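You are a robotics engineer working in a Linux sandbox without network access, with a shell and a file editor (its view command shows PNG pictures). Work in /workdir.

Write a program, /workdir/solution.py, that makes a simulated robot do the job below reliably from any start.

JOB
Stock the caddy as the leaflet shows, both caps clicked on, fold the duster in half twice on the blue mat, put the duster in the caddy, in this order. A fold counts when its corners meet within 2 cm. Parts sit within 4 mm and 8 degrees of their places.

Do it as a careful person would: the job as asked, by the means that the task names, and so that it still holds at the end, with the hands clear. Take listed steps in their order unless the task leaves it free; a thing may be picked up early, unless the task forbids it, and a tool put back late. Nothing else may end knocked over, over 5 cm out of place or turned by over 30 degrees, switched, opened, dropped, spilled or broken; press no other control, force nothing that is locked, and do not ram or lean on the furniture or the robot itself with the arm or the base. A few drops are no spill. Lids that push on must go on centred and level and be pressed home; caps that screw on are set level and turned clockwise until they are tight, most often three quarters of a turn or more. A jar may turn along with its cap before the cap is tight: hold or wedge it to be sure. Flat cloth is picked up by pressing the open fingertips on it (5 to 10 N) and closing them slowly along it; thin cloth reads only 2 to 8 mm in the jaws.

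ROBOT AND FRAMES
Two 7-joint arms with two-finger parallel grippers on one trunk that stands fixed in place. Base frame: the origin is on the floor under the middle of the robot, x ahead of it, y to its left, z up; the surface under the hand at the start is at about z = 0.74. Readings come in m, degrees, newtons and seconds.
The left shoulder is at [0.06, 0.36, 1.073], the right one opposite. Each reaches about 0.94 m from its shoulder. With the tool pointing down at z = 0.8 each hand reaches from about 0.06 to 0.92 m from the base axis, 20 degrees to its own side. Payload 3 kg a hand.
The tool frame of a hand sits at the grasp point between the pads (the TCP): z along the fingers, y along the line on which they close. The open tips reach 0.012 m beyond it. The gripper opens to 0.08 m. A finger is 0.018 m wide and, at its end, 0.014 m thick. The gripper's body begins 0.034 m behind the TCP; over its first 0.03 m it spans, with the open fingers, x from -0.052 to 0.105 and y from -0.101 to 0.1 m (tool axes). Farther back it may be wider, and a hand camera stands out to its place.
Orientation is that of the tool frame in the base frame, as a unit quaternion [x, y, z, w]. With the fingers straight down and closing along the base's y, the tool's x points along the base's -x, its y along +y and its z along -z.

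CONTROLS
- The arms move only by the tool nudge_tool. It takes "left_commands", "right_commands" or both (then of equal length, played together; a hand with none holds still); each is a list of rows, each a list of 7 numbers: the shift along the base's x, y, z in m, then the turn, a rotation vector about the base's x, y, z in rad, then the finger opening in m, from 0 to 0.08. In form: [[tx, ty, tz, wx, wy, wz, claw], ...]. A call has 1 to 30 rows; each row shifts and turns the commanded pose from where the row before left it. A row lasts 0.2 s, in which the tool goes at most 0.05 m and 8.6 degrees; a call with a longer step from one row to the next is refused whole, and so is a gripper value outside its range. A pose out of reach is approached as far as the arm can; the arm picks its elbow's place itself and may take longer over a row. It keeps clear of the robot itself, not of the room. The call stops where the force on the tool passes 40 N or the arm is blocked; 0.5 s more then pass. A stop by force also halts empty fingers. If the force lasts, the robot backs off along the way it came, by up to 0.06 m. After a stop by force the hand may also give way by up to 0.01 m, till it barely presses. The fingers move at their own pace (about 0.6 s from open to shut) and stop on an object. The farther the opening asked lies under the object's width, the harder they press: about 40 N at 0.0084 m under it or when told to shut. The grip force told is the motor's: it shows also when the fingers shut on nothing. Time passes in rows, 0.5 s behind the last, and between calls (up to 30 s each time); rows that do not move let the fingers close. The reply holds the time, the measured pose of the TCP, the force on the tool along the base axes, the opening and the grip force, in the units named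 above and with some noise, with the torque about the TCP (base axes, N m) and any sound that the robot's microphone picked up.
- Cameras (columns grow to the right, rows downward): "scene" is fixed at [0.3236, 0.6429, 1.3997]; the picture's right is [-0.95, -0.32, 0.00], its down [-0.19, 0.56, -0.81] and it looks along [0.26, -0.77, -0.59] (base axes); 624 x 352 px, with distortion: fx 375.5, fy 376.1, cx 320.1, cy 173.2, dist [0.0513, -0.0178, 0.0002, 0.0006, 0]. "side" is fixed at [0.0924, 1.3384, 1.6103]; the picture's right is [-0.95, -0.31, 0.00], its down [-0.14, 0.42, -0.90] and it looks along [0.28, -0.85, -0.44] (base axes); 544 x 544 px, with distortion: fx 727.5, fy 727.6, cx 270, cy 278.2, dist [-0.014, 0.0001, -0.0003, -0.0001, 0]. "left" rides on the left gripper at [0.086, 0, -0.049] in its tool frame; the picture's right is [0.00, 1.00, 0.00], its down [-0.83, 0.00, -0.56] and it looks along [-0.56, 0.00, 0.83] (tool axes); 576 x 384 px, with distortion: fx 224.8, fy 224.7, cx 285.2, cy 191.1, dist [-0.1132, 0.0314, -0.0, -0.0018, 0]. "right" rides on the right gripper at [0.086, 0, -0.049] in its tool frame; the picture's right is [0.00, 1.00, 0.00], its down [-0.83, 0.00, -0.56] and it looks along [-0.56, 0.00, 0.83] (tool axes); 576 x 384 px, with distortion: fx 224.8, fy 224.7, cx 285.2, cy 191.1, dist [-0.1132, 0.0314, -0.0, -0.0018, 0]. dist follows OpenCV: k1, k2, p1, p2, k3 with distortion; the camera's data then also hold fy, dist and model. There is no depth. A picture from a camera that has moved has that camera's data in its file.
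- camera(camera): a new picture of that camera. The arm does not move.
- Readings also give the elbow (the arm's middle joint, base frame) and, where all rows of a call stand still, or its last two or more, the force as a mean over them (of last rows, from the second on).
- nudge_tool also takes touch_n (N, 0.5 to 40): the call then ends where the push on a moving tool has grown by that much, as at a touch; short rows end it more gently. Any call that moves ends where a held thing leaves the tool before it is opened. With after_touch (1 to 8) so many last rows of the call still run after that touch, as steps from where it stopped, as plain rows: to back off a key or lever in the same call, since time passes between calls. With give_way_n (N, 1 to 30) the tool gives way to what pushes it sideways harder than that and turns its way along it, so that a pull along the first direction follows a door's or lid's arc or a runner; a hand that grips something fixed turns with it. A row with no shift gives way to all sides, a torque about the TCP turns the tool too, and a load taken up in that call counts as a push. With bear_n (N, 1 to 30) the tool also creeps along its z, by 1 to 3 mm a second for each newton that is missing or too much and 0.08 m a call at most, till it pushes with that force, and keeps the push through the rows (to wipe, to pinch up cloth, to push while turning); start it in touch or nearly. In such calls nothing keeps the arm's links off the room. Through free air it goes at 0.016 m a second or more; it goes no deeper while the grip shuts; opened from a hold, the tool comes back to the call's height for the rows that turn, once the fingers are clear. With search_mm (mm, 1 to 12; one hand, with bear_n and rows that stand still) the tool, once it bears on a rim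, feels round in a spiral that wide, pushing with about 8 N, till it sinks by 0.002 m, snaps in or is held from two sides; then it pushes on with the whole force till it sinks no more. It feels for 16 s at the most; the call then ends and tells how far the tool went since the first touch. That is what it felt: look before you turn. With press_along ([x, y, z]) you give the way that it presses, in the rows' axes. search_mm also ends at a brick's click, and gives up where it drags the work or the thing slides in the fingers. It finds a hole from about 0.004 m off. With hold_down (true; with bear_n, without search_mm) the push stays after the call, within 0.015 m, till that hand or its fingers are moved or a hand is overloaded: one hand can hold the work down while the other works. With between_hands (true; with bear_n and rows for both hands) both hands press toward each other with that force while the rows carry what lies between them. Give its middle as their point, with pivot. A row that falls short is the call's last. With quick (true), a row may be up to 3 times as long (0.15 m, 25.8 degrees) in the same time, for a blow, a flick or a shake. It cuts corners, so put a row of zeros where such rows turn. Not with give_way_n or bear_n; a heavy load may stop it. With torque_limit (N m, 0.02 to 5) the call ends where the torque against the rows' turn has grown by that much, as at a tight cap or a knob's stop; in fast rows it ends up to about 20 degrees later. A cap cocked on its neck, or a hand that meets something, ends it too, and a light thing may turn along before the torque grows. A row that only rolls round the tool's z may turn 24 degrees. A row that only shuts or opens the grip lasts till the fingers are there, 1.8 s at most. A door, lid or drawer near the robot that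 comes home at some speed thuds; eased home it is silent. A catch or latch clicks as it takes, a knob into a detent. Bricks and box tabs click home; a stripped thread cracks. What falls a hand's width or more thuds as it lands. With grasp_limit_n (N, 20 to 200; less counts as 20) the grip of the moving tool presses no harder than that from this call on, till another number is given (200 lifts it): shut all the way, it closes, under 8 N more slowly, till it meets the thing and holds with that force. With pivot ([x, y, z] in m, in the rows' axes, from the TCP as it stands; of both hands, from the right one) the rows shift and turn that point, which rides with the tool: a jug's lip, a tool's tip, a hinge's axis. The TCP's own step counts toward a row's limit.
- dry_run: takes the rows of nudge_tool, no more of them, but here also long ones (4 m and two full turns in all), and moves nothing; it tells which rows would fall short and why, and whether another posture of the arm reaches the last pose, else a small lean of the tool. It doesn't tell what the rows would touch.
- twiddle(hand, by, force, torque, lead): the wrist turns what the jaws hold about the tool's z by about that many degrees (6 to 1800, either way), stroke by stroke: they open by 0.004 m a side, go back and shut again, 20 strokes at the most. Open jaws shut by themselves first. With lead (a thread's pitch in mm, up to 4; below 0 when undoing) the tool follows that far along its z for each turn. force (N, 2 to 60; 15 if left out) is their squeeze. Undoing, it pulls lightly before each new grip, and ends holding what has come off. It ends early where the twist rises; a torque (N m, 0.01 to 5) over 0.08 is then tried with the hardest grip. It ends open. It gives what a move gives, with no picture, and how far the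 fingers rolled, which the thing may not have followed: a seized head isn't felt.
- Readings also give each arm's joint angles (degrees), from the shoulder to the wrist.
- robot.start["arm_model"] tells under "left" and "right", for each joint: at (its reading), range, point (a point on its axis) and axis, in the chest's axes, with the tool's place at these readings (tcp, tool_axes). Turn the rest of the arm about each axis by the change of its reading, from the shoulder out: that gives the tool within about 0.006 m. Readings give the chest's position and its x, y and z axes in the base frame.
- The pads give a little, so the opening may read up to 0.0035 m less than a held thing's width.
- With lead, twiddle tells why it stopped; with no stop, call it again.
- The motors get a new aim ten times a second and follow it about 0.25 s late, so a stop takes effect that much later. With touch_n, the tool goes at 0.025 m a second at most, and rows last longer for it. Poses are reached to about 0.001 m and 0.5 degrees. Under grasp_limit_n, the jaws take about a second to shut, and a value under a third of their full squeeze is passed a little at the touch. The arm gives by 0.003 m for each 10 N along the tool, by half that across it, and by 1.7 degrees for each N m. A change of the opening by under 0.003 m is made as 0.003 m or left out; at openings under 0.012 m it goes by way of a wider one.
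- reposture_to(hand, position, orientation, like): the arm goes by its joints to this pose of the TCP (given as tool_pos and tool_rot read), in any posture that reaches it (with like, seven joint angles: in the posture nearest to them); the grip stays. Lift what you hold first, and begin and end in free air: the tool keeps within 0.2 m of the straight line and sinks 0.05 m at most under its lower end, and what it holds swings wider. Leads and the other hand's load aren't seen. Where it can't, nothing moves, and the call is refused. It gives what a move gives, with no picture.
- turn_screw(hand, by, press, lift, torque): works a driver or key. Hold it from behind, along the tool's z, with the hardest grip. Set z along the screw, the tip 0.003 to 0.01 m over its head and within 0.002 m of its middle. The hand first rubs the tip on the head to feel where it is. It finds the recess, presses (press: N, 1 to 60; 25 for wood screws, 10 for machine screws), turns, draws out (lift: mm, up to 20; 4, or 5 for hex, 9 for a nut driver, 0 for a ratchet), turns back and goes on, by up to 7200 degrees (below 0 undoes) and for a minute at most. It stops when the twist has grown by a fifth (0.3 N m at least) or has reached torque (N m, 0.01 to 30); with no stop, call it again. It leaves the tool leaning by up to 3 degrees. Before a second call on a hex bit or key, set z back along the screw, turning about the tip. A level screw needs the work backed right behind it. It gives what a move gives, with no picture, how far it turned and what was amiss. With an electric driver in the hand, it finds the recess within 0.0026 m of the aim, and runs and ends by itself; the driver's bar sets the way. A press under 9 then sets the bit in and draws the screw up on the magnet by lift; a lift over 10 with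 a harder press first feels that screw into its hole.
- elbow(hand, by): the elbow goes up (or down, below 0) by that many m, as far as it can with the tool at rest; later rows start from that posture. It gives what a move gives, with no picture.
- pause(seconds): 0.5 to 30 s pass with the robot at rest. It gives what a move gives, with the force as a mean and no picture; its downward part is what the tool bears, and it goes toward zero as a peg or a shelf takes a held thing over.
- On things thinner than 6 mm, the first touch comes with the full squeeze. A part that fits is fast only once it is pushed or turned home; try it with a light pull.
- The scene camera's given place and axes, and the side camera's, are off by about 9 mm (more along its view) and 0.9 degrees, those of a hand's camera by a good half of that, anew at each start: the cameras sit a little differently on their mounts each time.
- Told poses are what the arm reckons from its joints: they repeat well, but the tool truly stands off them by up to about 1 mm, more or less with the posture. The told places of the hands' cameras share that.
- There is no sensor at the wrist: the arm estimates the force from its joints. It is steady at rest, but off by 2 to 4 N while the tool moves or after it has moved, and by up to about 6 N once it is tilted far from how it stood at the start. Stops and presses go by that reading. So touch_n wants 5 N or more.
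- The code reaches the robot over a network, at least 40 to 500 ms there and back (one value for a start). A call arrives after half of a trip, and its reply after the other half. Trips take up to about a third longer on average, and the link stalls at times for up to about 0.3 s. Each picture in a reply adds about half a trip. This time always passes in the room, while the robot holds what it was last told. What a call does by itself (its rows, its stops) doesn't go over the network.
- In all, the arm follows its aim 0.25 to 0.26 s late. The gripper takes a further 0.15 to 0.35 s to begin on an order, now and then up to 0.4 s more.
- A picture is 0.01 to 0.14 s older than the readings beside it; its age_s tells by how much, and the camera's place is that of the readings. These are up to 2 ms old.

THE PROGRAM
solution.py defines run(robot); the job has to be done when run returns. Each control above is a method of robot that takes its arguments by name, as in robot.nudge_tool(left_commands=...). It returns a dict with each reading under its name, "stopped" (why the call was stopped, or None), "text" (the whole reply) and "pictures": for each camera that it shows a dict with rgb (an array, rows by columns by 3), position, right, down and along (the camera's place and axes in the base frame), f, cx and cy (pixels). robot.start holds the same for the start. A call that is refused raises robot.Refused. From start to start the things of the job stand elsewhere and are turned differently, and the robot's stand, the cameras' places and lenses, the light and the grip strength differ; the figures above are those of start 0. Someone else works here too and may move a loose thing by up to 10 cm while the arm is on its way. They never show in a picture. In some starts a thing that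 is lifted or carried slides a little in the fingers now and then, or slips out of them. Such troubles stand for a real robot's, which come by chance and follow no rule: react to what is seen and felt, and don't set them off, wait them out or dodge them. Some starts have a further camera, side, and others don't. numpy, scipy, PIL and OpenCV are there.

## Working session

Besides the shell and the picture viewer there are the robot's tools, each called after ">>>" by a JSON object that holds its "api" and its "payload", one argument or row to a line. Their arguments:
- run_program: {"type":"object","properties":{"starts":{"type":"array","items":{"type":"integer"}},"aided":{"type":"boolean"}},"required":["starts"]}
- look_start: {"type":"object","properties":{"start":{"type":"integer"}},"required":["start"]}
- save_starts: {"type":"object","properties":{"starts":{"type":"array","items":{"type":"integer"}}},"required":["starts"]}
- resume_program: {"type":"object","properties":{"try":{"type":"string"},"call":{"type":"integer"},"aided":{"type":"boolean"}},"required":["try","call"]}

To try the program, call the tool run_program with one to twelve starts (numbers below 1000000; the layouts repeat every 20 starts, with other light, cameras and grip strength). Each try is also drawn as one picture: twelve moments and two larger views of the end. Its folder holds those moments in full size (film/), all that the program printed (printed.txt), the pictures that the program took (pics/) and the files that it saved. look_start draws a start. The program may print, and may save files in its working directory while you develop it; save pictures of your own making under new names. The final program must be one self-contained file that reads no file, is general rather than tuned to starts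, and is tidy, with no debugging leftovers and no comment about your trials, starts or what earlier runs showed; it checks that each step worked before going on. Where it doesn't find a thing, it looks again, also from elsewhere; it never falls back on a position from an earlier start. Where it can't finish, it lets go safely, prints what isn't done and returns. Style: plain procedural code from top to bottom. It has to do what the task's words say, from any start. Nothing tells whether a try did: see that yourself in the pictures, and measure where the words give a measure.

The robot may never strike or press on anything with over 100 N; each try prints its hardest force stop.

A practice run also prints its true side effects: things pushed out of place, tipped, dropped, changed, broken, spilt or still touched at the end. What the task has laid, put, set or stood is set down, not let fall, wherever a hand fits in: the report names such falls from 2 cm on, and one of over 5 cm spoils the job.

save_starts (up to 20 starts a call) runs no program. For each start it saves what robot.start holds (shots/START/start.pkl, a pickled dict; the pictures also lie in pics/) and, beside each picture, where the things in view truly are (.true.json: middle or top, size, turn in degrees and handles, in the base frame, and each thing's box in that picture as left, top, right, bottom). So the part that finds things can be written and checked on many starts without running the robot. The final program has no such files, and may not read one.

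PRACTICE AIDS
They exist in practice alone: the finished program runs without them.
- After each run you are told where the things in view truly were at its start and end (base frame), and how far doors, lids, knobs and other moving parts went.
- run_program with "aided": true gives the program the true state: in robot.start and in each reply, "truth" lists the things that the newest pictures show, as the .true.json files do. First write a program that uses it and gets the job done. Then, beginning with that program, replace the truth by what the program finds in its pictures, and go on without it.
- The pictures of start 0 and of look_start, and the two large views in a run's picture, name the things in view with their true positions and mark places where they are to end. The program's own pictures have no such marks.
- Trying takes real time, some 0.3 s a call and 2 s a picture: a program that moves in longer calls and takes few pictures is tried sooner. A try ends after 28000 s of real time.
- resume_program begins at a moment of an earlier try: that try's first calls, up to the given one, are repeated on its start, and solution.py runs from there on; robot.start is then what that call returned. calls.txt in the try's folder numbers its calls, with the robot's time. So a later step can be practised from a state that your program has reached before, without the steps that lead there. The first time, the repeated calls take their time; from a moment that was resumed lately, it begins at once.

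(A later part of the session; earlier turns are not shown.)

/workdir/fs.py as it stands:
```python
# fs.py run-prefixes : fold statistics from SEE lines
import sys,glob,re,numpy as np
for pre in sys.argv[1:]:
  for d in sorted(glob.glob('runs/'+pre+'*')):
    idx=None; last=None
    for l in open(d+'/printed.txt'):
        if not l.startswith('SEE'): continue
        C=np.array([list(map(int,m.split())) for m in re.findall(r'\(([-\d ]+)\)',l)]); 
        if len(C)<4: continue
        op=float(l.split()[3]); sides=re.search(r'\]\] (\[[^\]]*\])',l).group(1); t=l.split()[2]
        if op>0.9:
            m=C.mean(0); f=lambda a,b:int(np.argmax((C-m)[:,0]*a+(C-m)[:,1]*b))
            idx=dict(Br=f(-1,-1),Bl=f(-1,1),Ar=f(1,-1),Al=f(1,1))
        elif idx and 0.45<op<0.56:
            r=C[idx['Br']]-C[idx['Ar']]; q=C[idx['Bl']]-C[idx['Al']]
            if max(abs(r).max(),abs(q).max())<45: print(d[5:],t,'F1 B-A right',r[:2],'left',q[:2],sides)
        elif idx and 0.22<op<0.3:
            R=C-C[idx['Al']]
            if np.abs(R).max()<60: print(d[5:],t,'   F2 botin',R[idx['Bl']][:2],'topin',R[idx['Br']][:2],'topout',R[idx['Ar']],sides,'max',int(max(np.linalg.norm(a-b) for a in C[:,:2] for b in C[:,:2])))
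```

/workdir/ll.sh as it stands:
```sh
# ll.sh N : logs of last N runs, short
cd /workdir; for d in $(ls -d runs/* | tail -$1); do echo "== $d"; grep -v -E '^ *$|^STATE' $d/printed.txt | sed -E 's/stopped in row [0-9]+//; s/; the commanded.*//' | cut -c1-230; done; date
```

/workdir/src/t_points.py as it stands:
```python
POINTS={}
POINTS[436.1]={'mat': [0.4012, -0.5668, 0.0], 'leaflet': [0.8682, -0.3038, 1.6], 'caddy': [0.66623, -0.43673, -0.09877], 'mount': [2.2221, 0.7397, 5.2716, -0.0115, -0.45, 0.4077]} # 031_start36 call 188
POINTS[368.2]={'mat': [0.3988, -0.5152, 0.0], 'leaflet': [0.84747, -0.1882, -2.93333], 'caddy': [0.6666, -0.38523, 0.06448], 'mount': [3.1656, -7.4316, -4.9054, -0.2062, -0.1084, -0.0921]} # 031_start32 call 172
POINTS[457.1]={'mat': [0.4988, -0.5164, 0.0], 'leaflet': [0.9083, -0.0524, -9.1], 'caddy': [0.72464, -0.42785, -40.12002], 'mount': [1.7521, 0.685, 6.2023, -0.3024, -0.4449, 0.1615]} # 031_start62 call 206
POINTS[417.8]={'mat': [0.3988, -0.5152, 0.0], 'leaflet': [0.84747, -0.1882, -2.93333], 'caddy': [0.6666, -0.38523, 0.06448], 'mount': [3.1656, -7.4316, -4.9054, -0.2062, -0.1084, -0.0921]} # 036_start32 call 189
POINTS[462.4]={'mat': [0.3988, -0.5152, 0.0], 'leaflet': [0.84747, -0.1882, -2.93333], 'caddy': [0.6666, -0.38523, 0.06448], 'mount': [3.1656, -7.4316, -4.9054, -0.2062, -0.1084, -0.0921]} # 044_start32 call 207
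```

```bash
cd /workdir && python fs.py 052; grep -E 'STOP|FAILED|TRAY|Error' runs/052*/printed.txt | sed -E 's/stopped in row [0-9]+//; s/; the commanded.*//; s/runs.052_//; s/.printed.txt//' | cut -c1-130
```

```text
052_start33 426.3 F1 B-A right [-5  1] left [-2 -2] [138. 273. 139. 278.]
052_start33 459.4    F2 botin [-2 -2] topin [-3 -3] topout [  1 -10  18] [136. 136. 142. 136.] max 10
052_start33 514.7    F2 botin [-2 -2] topin [-3 -4] topout [ -5 -17  11] [137. 133. 146. 144.] max 17
052_start33 1386.6 F1 B-A right [-3 -3] left [ 2 -7] [137. 268. 138. 275.]
052_start33 1423.7    F2 botin [ 0 -6] topin [12 19] topout [  5 -16  25] [138. 132. 134. 155.] max 35
052_start33 1478.0    F2 botin [-2 -6] topin [ 8 10] topout [  0 -24  22] [137. 128. 137. 152.] max 34
052_start34 451.8 F1 B-A right [ 1 10] left [2 1] [136. 275. 139. 276.]
052_start34 540.1    F2 botin [1 1] topin [4 1] topout [-4 -6  8] [138. 126. 143. 147.] max 10
052_start82 426.2 F1 B-A right [-1  8] left [-4  3] [134. 273. 141. 279.]
052_start82 454.1    F2 botin [-4  2] topin [-6 -2] topout [-5 -5 17] [137. 137. 138. 137.] max 7
052_start82 500.2    F2 botin [0 3] topin [ 0 -2] topout [-24 -12  13] [135. 138. 147. 155.] max 28
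052_start82 675.5 F1 B-A right [ 29 -29] left [  6 -34] [121. 293. 161. 254.]
052_start82 825.5 F1 B-A right [-10 -11] left [-2 -3] [136. 272. 137. 279.]
052_start82 908.6    F2 botin [-1 -1] topin [ -4 -10] topout [-18 -32   6] [138. 137. 136. 154.] max 36
start24:FAILED the spray cap is not in its place
start25:STOP 223.7  (left hand): the held thing left the tool
start25:STOP 537.9  (left hand): the held thing left the tool
start25:STOP 739.2  (left hand): the held thing left the tool
start25:STOP 746.9  (left hand): the held thing left the tool
start25:STOP 804.9  (right hand): the held thing left the tool
start25:STOP 938.0  (left hand): the held thing left the tool
start25:STOP 998.2  (right hand): the held thing left the tool
start25:STOP 1413.1  (left hand): the force on the tool passed its limit at 40 N (the readings are from after the stop)
start25:STOP 1466.1  (left hand): the held thing left the tool
start25:FAILED the duster does not lie flat
start33:TRAY True 0.009 [74. 75.]
start33:STOP 737.7  (left hand): the held thing left the tool
start33:TRAY True 0.013 [74. 86.]
start34:STOP 172.3  (right hand): the held thing left the tool
start34:STOP 308.9  (right hand): the held thing left the tool
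start34:TRAY True 0.013 [79. 76.]
start34:STOP 678.6  (right hand): the held thing left the tool
start34:STOP 838.8  (right hand): the held thing left the tool
start34:STOP 944.8  (right hand): the held thing left the tool
start34:STOP 1016.6  (right hand): the held thing left the tool
start34:FAILED the duster does not lie flat
start38:STOP 177.2  (right hand): the held thing left the tool
start38:STOP 628.5  (right hand): the force on the tool passed its limit at 40 N (the readings are from after the stop)
start38:STOP 631.4  (right hand): the force on the tool passed its limit at 40 N (the readings are from after the stop)
start38:STOP 795.4  (right hand): the force on the tool passed its limit at 40 N (the readings are from after the stop)
start38:STOP 855.8  (left hand): the held thing left the tool
start38:STOP 907.1  (right hand): the force on the tool passed its limit at 40 N (the readings are from after the stop)
start38:FAILED the duster does not lie flat
start51:STOP 262.4  (right hand): the force on the tool passed its limit at 40 N (the readings are from after the stop)
start51:STOP 386.8  (right hand): the force on the tool passed its limit at 40 N (the readings are from after the stop)
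start51:STOP 389.0  (right hand): the force on the tool passed its limit at 40 N (the readings are from after the stop)
start51:STOP 397.0  (right hand): the arm was blocked (forearm on something outside)
start51:STOP 400.2  (right hand): the arm was blocked (forearm on something outside)
start51:STOP 402.1  (right hand): the arm was blocked (forearm on something outside)
start51:STOP 403.9  (right hand): the arm was blocked (forearm on something outside)
start51:STOP 439.3  (right hand): the held thing left the tool
start51:STOP 506.4  (left hand): the held thing left the tool
start51:STOP 668.2  (left hand): the held thing left the tool
start51:STOP 715.6  (right hand): the force on the tool passed its limit at 40 N (the readings are from after the stop)
start51:STOP 730.2  (right hand): the force on the tool passed its limit at 40 N (the readings are from after the stop)
start51:STOP 740.1  (left hand): the held thing left the tool
start51:STOP 805.4  (right hand): the force on the tool passed its limit at 40 N (the readings are from after the stop)
start51:FAILED the duster does not lie flat
start82:TRAY True 0.016 [75. 89.]
start82:STOP 629.5  (right hand): the held thing left the tool
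start82:TRAY True 0.015 [73. 87.]
start90:STOP 780.6  (right hand): the held thing left the tool
start90:STOP 979.6  (right hand): the held thing left the tool
start90:FAILED the duster does not lie flat
```

```bash
cd /workdir && ls && wc -l src/*.py && cat b.sh
```

```text
__pycache__
b.sh
cm.py
dev.py
ed.py
fs.py
l.sh
ll.sh
mont.py
pics
pm.py
prof.py
pt.py
rs.py
runs
shots
sm.py
solution.py
src
src_bak1
src_bak2
start0
t1.py
t2.py
t3.py
t4.py
t5.py
t6.py
t7.py
t8.py
t9.py
v
  138 src/a_motion.py
  182 src/b_vision.py
  278 src/c_things.py
  383 src/d_stock.py
  372 src/e_cloth.py
  131 src/f_fold.py
   11 src/t_all.py
    8 src/t_cloth.py
   97 src/t_common.py
   12 src/t_elbow.py
    9 src/t_fold.py
    6 src/t_points.py
   10 src/t_stock.py
    9 src/t_x.py
 1646 total
cd /workdir; cat src/[a-s]_*.py src/t_points.py src/t_common.py src/t_$1.py > solution.py; python -m py_compile solution.py
```

```bash
cd /workdir && cat src/a_motion.py src/b_vision.py
```

```text
"""Stocks the cleaning caddy, spreads and folds the duster and lays it in the caddy."""
import cv2
import numpy as np
from scipy import ndimage
from scipy.optimize import least_squares
from scipy.spatial.transform import Rotation

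TABLE = 0.74
UP = np.array([0.0, 0.0, 1.0])
DOWN = Rotation.from_quat([0, 1, 0, 0])
OPEN = 0.08
TIP = 0.012                      # from the TCP to the fingertips
HANDS = ("left", "right")
SHOULDERS = {"left": np.array([0.06, 0.36, 1.073]), "right": np.array([0.06, -0.36, 1.073])}


# ---------------------------------------------------------------- moving the hands

def at(xy, height):
    """The point that lies so high above the table."""
    return np.array([xy[0], xy[1], TABLE + height])


def unit(v):
    return np.asarray(v, float) / max(np.linalg.norm(v), 1e-9)


def heading(degrees):
    return np.array([np.cos(np.radians(degrees)), np.sin(np.radians(degrees))])


def bearing(v):
    return np.degrees(np.arctan2(v[1], v[0]))


def wrap(degrees, period=360):
    return (degrees + period / 2) % period - period / 2


def facing(yaw, lean=0.0, roll=0.0):
    """Fingers down and the camera looking toward yaw; lean swings the fingertips that way."""
    return Rotation.from_euler("ZYX", [yaw, -lean, roll], degrees=True) * DOWN


def tool_pos(job, hand):
    return np.array(job["now"][hand + "_tool_pos"])


def tool_rot(job, hand):
    return Rotation.from_quat(job["now"][hand + "_tool_rot"])


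def tool_angles(job, hand):
    """The yaw, lean and roll that facing() takes."""
    yaw, pitch, roll = (tool_rot(job, hand) * DOWN.inv()).as_euler("ZYX", degrees=True)
    middle = middle_yaw(hand, tool_pos(job, hand))
    return np.array([middle + wrap(yaw - middle), -pitch, roll])


def middle_yaw(hand, place):
    """The yaw at which the last joint is in the middle of its range."""
    return bearing(place[:2] - SHOULDERS[hand][:2]) + (45 if hand == "right" else -45)


def jaw_width(job, hand):
    return job["now"][hand + "_gripper_width"]


def tool_force(job, hand):
    return np.array(job["now"][hand + "_wrist_force"])


def play(job, rows, **options):
    """Plays rows ({hand: rows}) in as many calls as it takes; returns why they stopped, or None."""
    count = len(next(iter(rows.values())))
    for first in range(0, count, 30):
        commands = {hand + "_commands": [[float(v) for v in row] for row in own[first:first + 30]]
                    for hand, own in rows.items()}
        job["now"] = job["robot"].nudge_tool(**commands, **options)
        for hand in rows:
            job["claw"][hand] = commands[hand + "_commands"][-1][6]
        job["heard"] += str(job["now"].get("heard", ""))
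        if job["now"]["stopped"]:
            return job["now"]["stopped"]
    return None


def follow(job, paths, step=0.04, claw=None, rest=0, **options):
    """Leads the hands together through their waypoints, {hand: [(place, angles or None), ...]}."""
    rows = {hand: [] for hand in paths}
    place = {hand: tool_pos(job, hand) for hand in paths}
    angles = {hand: tool_angles(job, hand) for hand in paths}
    opening = {hand: job["claw"][hand] if claw is None else claw for hand in paths}
    for leg in zip(*paths.values()):
        shift, turn = {}, {}
        for hand, (goal, goal_angles) in zip(paths, leg):
            shift[hand] = goal - place[hand]
            turn[hand] = np.zeros(3)
            if goal_angles is not None:
                turn[hand] = np.append(goal_angles, [0, 0])[:3] - angles[hand]
        count = int(max(max(np.linalg.norm(shift[h]) / step, np.abs(turn[h]).sum() / 8.2) for h in paths)) + 1
        for hand in paths:
            for _ in range(count):
                before = facing(*angles[hand])
                angles[hand] = angles[hand] + turn[hand] / count
                swing = (facing(*angles[hand]) * before.inv()).as_rotvec()
                rows[hand].append([*shift[hand] / count, *swing, opening[hand]])
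            place[hand] = place[hand] + shift[hand]
    for hand in paths:
        rows[hand] += [[0] * 6 + [opening[hand]]] * rest
    return play(job, rows, **options)


def move(job, hand, place, angles=None, **options):
    return follow(job, {hand: [(np.asarray(place, float), angles)]}, **options)


def shift(job, hand, by, **options):
    return move(job, hand, tool_pos(job, hand) + by, **options)


def set_claw(job, hands, opening, rows=2, **options):
    return play(job, {hand: [[0] * 6 + [opening]] * rows for hand in hands}, **options)


def tuck_elbow(job, hand):
    """Brings the elbow back where it has swung to a side; the tool stays."""
    outward = 1 if hand == "right" else -1
    joints = np.array(job["now"][hand + "_joint angles"], float)
    if -28 < outward * joints[2] < 9:
        return None
    joints[[0, 2]] += (joints[2] + 12 * outward) * np.array([1, -1])
    try:
        job["now"] = job["robot"].reposture_to(hand=hand, position=tool_pos(job, hand).tolist(),
                                               orientation=tool_rot(job, hand).as_quat().tolist(), like=joints.tolist())
    except job["robot"].Refused:
        return None
    return job["now"]["stopped"]


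# ---------------------------------------------------------------- pictures

CAMERA_PLACE = np.array([0.086, 0.0, -0.0487])   # of a hand's camera, in the tool frame
CAMERA_TURN = Rotation.from_euler("ZYX", [90, 0, -34.23], degrees=True)

# log(red / green) and log(blue / green) of each colour, and how far each may stray
TINTS = {
    "blue": (-0.25, 0.20, 0.08, 0.08), "grey": (0.02, -0.05, 0.10, 0.12),
    "teal": (-0.48, 0.08, 0.17, 0.09), "lilac": (-0.14, 0.19, 0.06, 0.09),
    "green": (-0.70, -0.43, 0.27, 0.18), "red": (1.05, 0.08, 0.45, 0.22),
    "orange": (0.68, -0.90, 0.22, 0.40),
}


def make_view(job, camera, picture):
    """A picture with its camera's place and its colours balanced on the blue mat."""
    rgb = picture["rgb"].astype(np.float32)
    logs = np.log(cv2.GaussianBlur(rgb, (0, 0), 1.0) + 4)
    tint = logs[..., ::2] - logs[..., 1:2]
    light = logs.mean(axis=2)
    bluish = (tint[..., 0] < -0.12) & (tint[..., 1] > 0.08)
    if bluish.mean() > 0.04:
        job["balance"][camera] = (np.median(tint[bluish], axis=0) - TINTS["blue"][:2], np.median(light[bluish]))
    cast, mat_light = job["balance"].get(camera, (0.0, np.median(light)))
    tint = (tint - cast).astype(np.float32)
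    light = light - mat_light
    masks = {name: 1 / (1 + (((tint[..., 0] - a) / da) ** 2 + ((tint[..., 1] - b) / db) ** 2) ** 2)
             for name, (a, b, da, db) in TINTS.items()}
    masks["white"] = masks["grey"] * np.clip((light + 0.45) / 0.4, 0, 1)
    masks["dark"] = masks["grey"] * np.clip(-light / 0.25, 0, 1)
    masks["yellow"] = (np.clip((-0.3 - tint[..., 1]) / 0.2, 0, 1) * (tint[..., 0] > -0.05)
                       * (tint[..., 0] < 0.05 - 0.3 * tint[..., 1]))
    masks["black"] = np.clip((-0.35 - light) / 0.3, 0, 1) * (np.abs(tint - (0.1, -0.05)).max(axis=2) < 0.22)
    masks["edge"] = cv2.GaussianBlur(np.minimum(ndimage.gaussian_gradient_magnitude(light, 1.0) / 0.03, 1), (0, 0), 1.5)
    told = {"place": np.array(picture["position"], float),
            "axes": np.array([picture["right"], picture["down"], picture["along"]], float)}
    lens = np.array([[picture["f"], 0, picture["cx"]], [0, picture.get("fy", picture["f"]), picture["cy"]], [0, 0, 1]])
    view = {"told": told, "lens": lens, "dist": np.array(picture.get("dist", np.zeros(5)), float),
            "smooth": cv2.GaussianBlur(rgb, (0, 0), 0.7), "tint": tint, "light": light, "masks": masks}
    view = mounted(view, job["mount"][camera])
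    masks["seen"] = clear_of_fingers(job, camera, view)
    return view


def mounted(view, mount):
    """The view with its camera shifted (mm) and turned (degrees) on its mount."""
    told = view["told"]
    return {**view, "place": told["place"] + mount[:3] / 1000 @ told["axes"],
            "axes": Rotation.from_rotvec(mount[3:], degrees=True).as_matrix() @ told["axes"]}


def clear_of_fingers(job, hand, view):
    """1 where the hand's own fingers are not in its camera's way."""
    clear = np.ones(view["light"].shape, np.float32)
    half = jaw_width(job, hand) / 2
    for side in (-1, 1):
        finger = [(x, side * (half + y), z) for x in (-0.011, 0.011)
                  for y, z in ((-0.001, 0.014), (0.016, 0.014), (0.03, -0.04), (-0.001, -0.04))]
        outline = project(view, tool_pos(job, hand) + tool_rot(job, hand).apply(finger))
        cv2.fillConvexPoly(clear, cv2.convexHull(outline.astype(np.int32)), 0)
    return clear


def look(job, hand):
    """A new view of the hand's camera, whose place also tells where the tool has come to rest."""
    picture = job["robot"].camera(camera=hand)["pictures"][hand]
    turn = Rotation.from_matrix(np.array([picture["right"], picture["down"], picture["along"]], float).T) * CAMERA_TURN.inv()
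    job["now"] = {**job["now"], hand + "_tool_pos": picture["position"] - turn.apply(CAMERA_PLACE), hand + "_tool_rot": turn.as_quat()}
    return make_view(job, hand, picture)


def project(view, points):
    """The pixels of points; those behind or far beside the camera land outside the picture."""
    local = (points - view["place"]) @ view["axes"].T
    depth = np.maximum(local[..., 2], 1e-4)
    x, y = np.clip(local[..., 0] / depth, -3, 3), np.clip(local[..., 1] / depth, -3, 3)
    k1, k2, p1, p2, k3 = view["dist"]
    rr = x * x + y * y
    gain = 1 + rr * (k1 + rr * (k2 + rr * k3))
    lens = view["lens"]
    return np.stack([lens[0, 0] * (x * gain + 2 * p1 * x * y + p2 * (rr + 2 * x * x)) + lens[0, 2],
                     lens[1, 1] * (y * gain + 2 * p2 * x * y + p1 * (rr + 2 * y * y)) + lens[1, 2]], axis=-1)


def sample(image, pixels):
    """The image's values at a two-dimensional array of pixels, 0 outside it."""
    pixels = pixels.astype(np.float32)
    return np.concatenate([cv2.remap(image, pixels[i:i + 30000], None, cv2.INTER_LINEAR)
                           for i in range(0, len(pixels), 30000)])


def placed(points, poses):
    """Points of a thing (heights from the table) at each of its poses (x, y, yaw)."""
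    points, poses = np.asarray(points, float), np.asarray(poses, float)[..., None, :]
    cos, sin = np.cos(np.radians(poses[..., 2])), np.sin(np.radians(poses[..., 2]))
    x = poses[..., 0] + cos * points[:, 0] - sin * points[:, 1]
    y = poses[..., 1] + sin * points[:, 0] + cos * points[:, 1]
    return np.stack([x, y, np.broadcast_to(TABLE + points[:, 2], x.shape)], axis=-1)


def grid(*ranges):
    return np.stack(np.meshgrid(*ranges, indexing="ij"), axis=-1).reshape(-1, len(ranges)).astype(float)


def colour_match(view, pattern):
    """How well a pattern, [(colour, points for each pose), ...], shows at each pose, and how much is in sight."""
    match, sight = 1.0, 1.0
    for colour, points in pattern:
        pixels = project(view, points)
        seen = sample(view["masks"]["seen"], pixels)
        shown = (sample(view["masks"][colour.removeprefix("not ")], pixels) * seen).sum(axis=1) / (seen.sum(axis=1) + 1e-3)
        if colour.startswith("not "):
            match = match * (1 - shown)
        else:
            match, sight = match * shown, np.minimum(sight, seen.mean(axis=1))
    return match ** (2 / len(pattern)), sight


def best_pose(rate, middle, span, step, rounds=3):
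    """The best rated pose on a grid that is refined round by round, and its rating."""
    middle, span, step = (np.array(v, float) for v in (middle, span, step))
    for _ in range(rounds):
        poses = middle + grid(*[s * np.arange(-round(w / s), round(w / s) + 1) for w, s in zip(span, step)])
        rating = rate(poses)
        near_best = (rating >= 0.99 * rating.max()) & np.all(np.abs(poses - poses[rating.argmax()]) <= 3 * step, axis=1)
        middle, span, step = poses[near_best].mean(axis=0), np.minimum(span, 1.2 * step), 0.4 * step
    return middle, rating.max()


def find_pattern(views, pattern, middle, span, step, rounds=3):
    def rate(poses):
        posed = [(colour, placed(points, poses)) for colour, points in pattern]
        match, sight = np.array([colour_match(view, posed) for view in views]).transpose(1, 0, 2)
        return (match * sight).sum(axis=0) / np.maximum(sight.sum(axis=0), 0.5)
    return best_pose(rate, middle, span, step, rounds)


def nearby_edges(view, points, tangents, visible, reach):
    """For each point of an outline the picture's edge next to it: its pixel, normal and weight."""
    pixels = project(view, points)
    along = project(view, points + 1e-4 * tangents) - pixels
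    along /= np.linalg.norm(along, axis=1, keepdims=True) + 1e-12
    normals = along[:, ::-1] * (1, -1)
    steps = np.arange(-reach - 1, reach + 1.01, 0.25)
    lines = pixels[:, None] + steps[:, None] * normals[:, None]
    colours = sum(sample(view["smooth"], lines + k * along[:, None]) for k in (-1.5, 0, 1.5)) / 3
    slope = ndimage.gaussian_filter1d(colours, 2.0, axis=1, order=1, mode="nearest") * 4
    grey = slope.mean(axis=2, keepdims=True)
    strength = np.sqrt(grey[..., 0] ** 2 + 4 * ((slope - grey) ** 2).sum(axis=2))
    peaks = (strength >= np.roll(strength, 1, 1)) & (strength >= np.roll(strength, -1, 1)) & (np.abs(steps) <= reach)
    best = (strength * peaks * np.exp(-0.5 * (steps / reach) ** 2)).argmax(axis=1).clip(1, len(steps) - 2)
    before, top, after = (strength[np.arange(len(best)), best + k] for k in (-1, 0, 1))
    offset = steps[best] + 0.125 * np.clip((after - before) / np.maximum(2 * top - before - after, 1e-6), -1, 1)
    height, width = view["light"].shape
    inside = np.all((lines[:, [0, -1]] > 2) & (lines[:, [0, -1]] < (width - 3, height - 3)), axis=(1, 2))
    weights = np.clip((top - 1.0) / 3, 0, 1) * peaks.any(axis=1) * inside * visible
    return pixels + offset[:, None] * normals, normals, weights, inside * visible


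def fit_outlines(outlines, start, spread, reaches=(5, 3, 2)):
    """Fits values so that outlines(values), [(view, points, tangents, visible), ...], lie on edges.

    Returns the values and the share of the outlines in sight that found an edge."""
    values = start = np.array(start, float)

    def misses(trial):
        return np.concatenate([((project(view, points) - pixels) * normals).sum(axis=1)
                               for (view, points, _, _), (pixels, normals, _, _) in zip(outlines(trial), edges)])

    def costs(scaled):
        miss = misses(start + scaled * spread)
        soft = reach / 4
        return np.append(weights * np.sign(miss) * soft * np.sqrt(np.log1p((miss / soft) ** 2)), 0.5 * scaled)

    for reach in reaches:
        edges = [nearby_edges(*outline, reach) for outline in outlines(values)]
        weights = np.concatenate([edge[2] for edge in edges])
        values = start + spread * least_squares(costs, (values - start) / spread, method="lm", max_nfev=150).x
    in_sight = sum(edge[3].sum() for edge in edges)
    return values, ((np.abs(misses(values)) < 1.0) & (weights > 0.1)).sum() / max(in_sight, 20)
```

```bash
cd /workdir && cat src/c_things.py
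```

```text
# ---------------------------------------------------------------- the things on the mat

MAT_SIZE = np.array([0.692, 0.717])
LEAFLET_HALF = 0.21
LEAFLET_RISE = np.array([0.134, 0.0, 0.265])     # from the foot of the board to its top

# The caddy's frame: the middle of the block with the holes, x away from the tray.
BLOCK_HALF = (0.032, 0.092)
BLOCK_TOP = 0.024
FLOOR = 0.004
TRAY_MIDDLE = -0.124
HOLES = [(0.066, 0.0168), (0.015, 0.0138), (-0.031, 0.0108), (-0.072, 0.0098)]     # y and radius

# In the leaflet's order, lengths in mm. bands: colour, from, to, radius; walls: from, to, radius;
# rings (edges on the near side) and crowns (edges on the far side): height, radius.
PARTS = {
    "screen spray": {
        "hole": 0, "radius": 16, "height": 96, "grip": 64,
        "bands": [("teal", 53, 68, 16), ("white", 28, 48, 16), ("white", 80, 93, 5)],
        "walls": [(4, 64, 16.1), (76, 82, 9.5), (85, 94, 6)],
        "rings": [(1, 15.5), (26, 16), (50, 16), (74.2, 9.5)], "crowns": [(96, 5.5)]},
    "spray cap": {
        "on": "screen spray", "seat": 74, "radius": 12.5, "height": 26, "grip": 17,
        "bands": [("orange", 8, 22, 11), ("orange", 26, 26, -7)],
        "walls": [(2, 24, 12.5)], "rings": [(0, 12.5), (25.8, 11.8)], "crowns": [(25.5, 12.1)]},
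    "swab tube": {
        "hole": 1, "radius": 13, "height": 71, "grip": 54,
        "bands": [("green", 31, 57, 13), ("white", 64, 70, 8)],
        "walls": [(4, 60, 13.1), (64, 68, 10.7)], "rings": [(1, 12.5), (28, 13), (60, 13)], "crowns": []},
    "tube cap": {
        "on": "swab tube", "seat": 62, "radius": 13.5, "height": 17, "grip": 14,
        "bands": [("green", 6, 14, 12), ("green", 17, 17, -8)],
        "walls": [(2, 15, 13.5)], "rings": [(0, 13.5), (16.8, 12.8)], "crowns": [(16.5, 13.1)]},
    "dusting brush": {
        "hole": 2, "radius": 10, "height": 75, "grip": 44,
        "bands": [("red", 12, 36, 10), ("black", 56, 70, 8)],
        "walls": [(4, 46, 10)], "rings": [(1, 9.5), (40, 10)], "crowns": []},
    "key cleaner": {
        "hole": 3, "radius": 9, "height": 80, "grip": 58,
        "bands": [("lilac", 22, 52, 9), ("white", 63, 77, 7)],
        "walls": [(4, 77, 9)], "rings": [(0, 8.5), (58, 9)], "crowns": [(80, 7.7)]},
}


def find_mat(views, rough=None):
    """The mat's near right corner and its yaw."""
    def border(inset):
        ahead, across = np.linspace(0.03, 0.33, 8), np.linspace(0.03, MAT_SIZE[1] - 0.03, 16)
        return np.vstack([grid(inset, across, 0), grid(ahead, inset, 0), grid(ahead, MAT_SIZE[1] - inset, 0)])

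    def pattern(insets):
        return [("blue", border(np.array(insets))), ("not blue", border(-np.array(insets)))]

    if rough is None:
        rough, _ = find_pattern(views, pattern([0.02]), (0.4, -0.5, 0), (0.36, 0.36, 16), (0.02, 0.02, 4), 1)
    return find_pattern(views, pattern([0.003, 0.008, 0.016]), rough, (0.024, 0.024, 4), (0.006, 0.006, 1), 2)


def on_mat(job, points):
    """Points as distances from the mat's near edge and from its right edge."""
    mat = job["mat"]
    return (np.asarray(points)[..., :2] - mat[:2]) @ np.array([heading(mat[2]), heading(mat[2] + 90)]).T


def mat_point(job, ahead, left):
    return placed([(ahead, left, 0)], job["mat"])[0, :2]


def in_caddy(job, points):
    """Points in the caddy's frame."""
    caddy = job["caddy"]
    return (np.asarray(points)[..., :2] - caddy[:2]) @ np.array([heading(caddy[2]), heading(caddy[2] + 90)]).T


def over_caddy(job, points):
    return np.all(np.abs(in_caddy(job, points) + (BLOCK_HALF[1], 0)) < (-TRAY_MIDDLE, BLOCK_HALF[1]), axis=-1)


def board_points(across, up):
    return np.array([(0, y, 0) + k * LEAFLET_RISE for y in across for k in up])


def find_leaflet(job, views):
    """The middle of the foot of the leaflet's board, and its yaw."""
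    def pattern(insets):
        insets, across, up = np.array(insets), np.linspace(-0.18, 0.18, 7), (0.05, 0.12, 0.2)
        return [("grey", board_points(across, insets / 0.3)), ("blue", grid(-insets, across, 0)),
                ("grey", board_points(np.append(insets - LEAFLET_HALF, LEAFLET_HALF - insets), up)),
                ("not white", board_points(np.append(-insets - LEAFLET_HALF, LEAFLET_HALF + insets), up))]

    middle = (*mat_point(job, 0.44, 0.38), job["mat"][2])
    rough, _ = find_pattern(views, pattern([0.016]), middle, (0.16, 0.2, 20), (0.015, 0.015, 4), 1)
    return find_pattern(views, pattern([0.002, 0.006, 0.012]), rough, (0.02, 0.02, 4), (0.005, 0.005, 1), 2)


def find_caddy(views, middle, span):
    def pattern(inset):
        x, y = BLOCK_HALF
        back = TRAY_MIDDLE - y
        around = np.vstack([grid(np.linspace(back, x, 6), (-y - inset, y + inset), 0.012),
                            grid((back - inset, x + inset), np.linspace(-y, y, 5), 0.012)])
        return [("dark", grid((inset - x, x - inset), np.linspace(inset - y, y - inset, 5), BLOCK_TOP)),
                ("white", grid(TRAY_MIDDLE + np.array([-0.06, 0, 0.06]), (-0.06, 0, 0.06), FLOOR)),
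                ("not grey", around)]

    rough, _ = find_pattern(views, pattern(0.018), middle, span, (0.02, 0.02, 12), 2)
    return find_pattern(views, pattern(0.01) + pattern(0.004), rough, (0.012, 0.012, 6), (0.004, 0.004, 2), 2)


def hidden_by_parts(job, view, points, but=None):
    """Which points lie behind one of the standing parts."""
    hidden = np.zeros(len(points), bool)
    rays = view["place"] - points
    for name, (foot, axis) in job["parts"].items():
        if axis[2] > 0.5 and but not in (name, PARTS[name].get("on")) and name != PARTS.get(but, {}).get("on"):
            share = np.clip(((foot - points)[:, :2] * rays[:, :2]).sum(1) / (rays[:, :2] ** 2).sum(1), 0, 1)
            limit = (foot[2] + PARTS[name]["height"] / 1000 - points[:, 2]) / rays[:, 2]
            nearest = points + np.minimum(share, limit)[:, None] * rays
            gap = np.linalg.norm((nearest - foot)[:, :2], axis=1)
            hidden |= (limit > 0) & (gap < PARTS[name]["radius"] / 1000 + 0.003)
    return hidden


def hull_of(name, foot, axis):
    """Points all round a part."""
    side = unit(np.cross(axis, (0.6, 0.0, 0.8)))
    return np.array([foot + (z * axis + PARTS[name]["radius"] * heading(turn) @ [side, np.cross(axis, side)]) / 1000
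                     for z in np.linspace(0, PARTS[name]["height"], 6) for turn in range(0, 360, 30)])


def past_others(job, view, name):
    """The view without what the other known parts cover."""
    seen = view["masks"]["seen"].copy()
    for other, pose in job["parts"].items():
        hull = hull_of(other, *pose)
        if other != name and np.all((hull - view["place"]) @ view["axes"][2] > 0.01):
            cv2.fillConvexPoly(seen, cv2.convexHull(project(view, hull).astype(np.int32)), 0)
    return {**view, "masks": {**view["masks"], "seen": seen}}


def caddy_outline(view, pose):
    """The rims of the holes and those edges of the block that stand against the mat."""
    turn = np.linspace(0, 2 * np.pi, 24, endpoint=False)
    ring = np.c_[np.cos(turn), np.sin(turn), 0 * turn]
    x, y = BLOCK_HALF
    points = [(0, middle, BLOCK_TOP) + radius * ring for middle, radius in HOLES]
    outward = [ring] * len(HOLES)
    for edge, normal in ((grid(x, np.linspace(0.008 - y, y - 0.008, 24), BLOCK_TOP), (1, 0, 0)),
                         (grid(np.linspace(0.008 - x, x - 0.008, 10), y, BLOCK_TOP), (0, 1, 0)),
                         (grid(np.linspace(0.008 - x, x - 0.008, 10), -y, BLOCK_TOP), (0, -1, 0))):
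        points.append(edge)
        outward.append(np.tile(normal, (len(edge), 1)))
    points = placed(np.vstack(points), pose)
    outward = Rotation.from_euler("z", pose[2], degrees=True).apply(np.vstack(outward))
    visible = ((view["place"] - points) * outward).sum(axis=1) < -0.01
    visible[:len(HOLES) * len(turn)] = True
    return view, points, np.cross(UP, outward), visible


def unhidden(job, outline, but=None):
    """Which points of an outline neither the fingers nor other parts cover."""
    view, points = outline[:2]
    return (sample(view["masks"]["seen"], project(view, points)[None])[0] > 0.5) & ~hidden_by_parts(job, view, points, but)


def match_holes(view, rough):
    """The caddy's pose near a rough one at which the rims of its holes lie on the view's edges."""
    rims = caddy_outline(view, np.zeros(3))[1][:24 * len(HOLES)] - TABLE * UP
    plain = grid((-0.024, 0.024), np.linspace(-0.08, 0.08, 12), BLOCK_TOP)
    return find_pattern([view], [("edge", rims), ("not edge", plain), ("dark", plain)], rough, (0.03, 0.03, 9), (0.002, 0.002, 1.5), 2)[0]


def fit_caddy(job, view, pose):
    """The caddy's exact pose and the share of its outline that fits."""
    clear = caddy_outline(view, pose)[3] & unhidden(job, caddy_outline(view, pose))
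    return fit_outlines(lambda values: [(*caddy_outline(view, values)[:3], clear)], pose, np.array([0.01, 0.01, 5]))


def calibrate(job, views, rough):
    """The caddy's pose and the camera's mount on which the views agree, and the share of the outline that fits."""
    def disagreement(values):
        return np.concatenate([project(mounted(view, np.append(values[3:], np.zeros(4))), placed(holes, values[:3]))
                               - project(view, placed(holes, own)) for view, own in zip(views, poses)]).ravel()

    def outlines(values):
        return [(*caddy_outline(mounted(view, values[3:]), values[:3])[:3], visible) for view, visible in zip(views, clear)]

    holes = [(0, y, BLOCK_TOP) for y, _ in HOLES]
    poses = [match_holes(view, rough) for view in views]
    clear = [caddy_outline(view, own)[3] & unhidden(job, caddy_outline(view, own)) for view, own in zip(views, poses)]
    start = least_squares(disagreement, [*rough, 0, 0], x_scale=(0.001, 0.001, 1, 1, 1), loss="soft_l1").x
    return fit_outlines(outlines, np.append(start, np.zeros(4)), np.array([0.01, 0.01, 5, 4, 4, 5, 0.4, 0.4, 0.4]), (7, 5, 3, 2, 2))


def part_pattern(name):
    """Where the colours of a standing part show to a camera that lies toward x."""
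    pattern = [(colour, np.array([(*radius * heading(turn), z) for z in np.linspace(low, high, 3)
                                  for turn in (-35, 0, 35)]) / 1000)
               for colour, low, high, radius in PARTS[name]["bands"]]
    colour, low, high, _ = PARTS[name]["bands"][0]
    beside = PARTS[name]["radius"] + 8
    return pattern + [("not " + colour, grid(0, y, (low, high)) / 1000) for y in (-beside, beside)]


def rate_part(views, name, feet, axes):
    """How much the views look like the part with each foot and axis, and how many of them can tell."""
    feet, axes = np.broadcast_arrays(np.atleast_2d(feet), axes)
    total, count = 0.0, 0.0
    for view in views:
        toward = view["place"] - feet
        side = np.cross(axes, toward)
        slant = np.linalg.norm(side, axis=1) / np.linalg.norm(toward, axis=1)
        side /= np.linalg.norm(side, axis=1, keepdims=True) + 1e-9
        frames = np.stack([np.cross(side, axes), side, axes], axis=1)
        match, sight = colour_match(view, [(colour, feet[:, None] + points @ frames) for colour, points in part_pattern(name)])
        weight = (sight > 0.7) * (1.0 if "on" in PARTS[name] else np.clip((slant - 0.15) / 0.15, 0, 1))
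        total, count = total + match * weight, count + weight
    return total / np.maximum(count, min(len(views), 2)), count


def part_outline(view, name, foot, axis):
    """The outline of a round part and the edges between its colours."""
    part = PARTS[name]
    toward = view["place"] - foot
    toward = toward - (toward @ axis) * axis
    front = unit(toward)
    side = np.cross(axis, front)
    points, tangents = [], []

    def horizon(radius):
        return np.arccos(min(radius / 1000 / np.linalg.norm(toward), 0.95))

    def add(heights, radius, turns, upright):
        heights, turns = np.broadcast_arrays(heights, turns)
        outward = np.outer(np.cos(turns), front) + np.outer(np.sin(turns), side)
        points.append(foot + (np.outer(heights, axis) + radius * outward) / 1000)
        tangents.append(np.tile(axis, (len(turns), 1)) if upright else np.cross(axis, outward))

    for low, high, radius in part["walls"]:
        for sign in (-1, 1):
            add(np.linspace(low, high, (high - low) // 3 + 2), radius, sign * horizon(radius), True)
    for height, radius in part["rings"]:
        add(height, radius, np.linspace(-0.85, 0.85, 13) * horizon(radius), False)
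    for height, radius in part["crowns"]:
        add(height, radius, np.pi + np.linspace(-0.8, 0.8, 13) * (np.pi - horizon(radius)), False)
    return view, np.vstack(points), np.vstack(tangents)


def fit_part(job, views, name, pose_of, starts, spread, above=0.0):
    """The foot and axis, pose_of(values), that fit the edges above a height best, and the share that fits."""
    fits = []
    for start in starts:
        first = [part_outline(view, name, *pose_of(start)) for view in views]
        clear = [unhidden(job, outline, name) & (outline[1][:, 2] > TABLE + above - 0.001) for outline in first]
        fits.append(fit_outlines(
            lambda values: [(*part_outline(view, name, *pose_of(values)), seen) for view, seen in zip(views, clear)],
            start, np.array(spread)))
    values, share = max(fits, key=lambda fit: fit[1])
    return pose_of(values), share


def find_standing(job, views, name, middle, span):
    """Where near the middle the part most likely stands on the mat: its pose and a rating."""
    views = [past_others(job, view, name) for view in views]

    def rate(places):
        inside = np.all((on_mat(job, places) > 0) & (on_mat(job, places) < MAT_SIZE), axis=1) & ~over_caddy(job, places)
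        return inside * rate_part(views, name, np.c_[places, np.full(len(places), TABLE)], UP)[0]

    place, rating = best_pose(rate, middle[:2], (span, span), (0.006, 0.006))
    nearest = sorted(views, key=lambda view: np.linalg.norm(view["place"] - at(place, 0))
                     - rate_part([view], name, at(place, 0), UP)[0][0])[:3]
    away = unit(place - nearest[0]["place"][:2])
    pose, share = fit_part(job, nearest, name, lambda xy: (at(xy, 0), UP),
                           [place + k * away for k in (0, -0.004, 0.004)], (0.005, 0.005))
    return pose, rating * min(1.0, share / 0.6)
```

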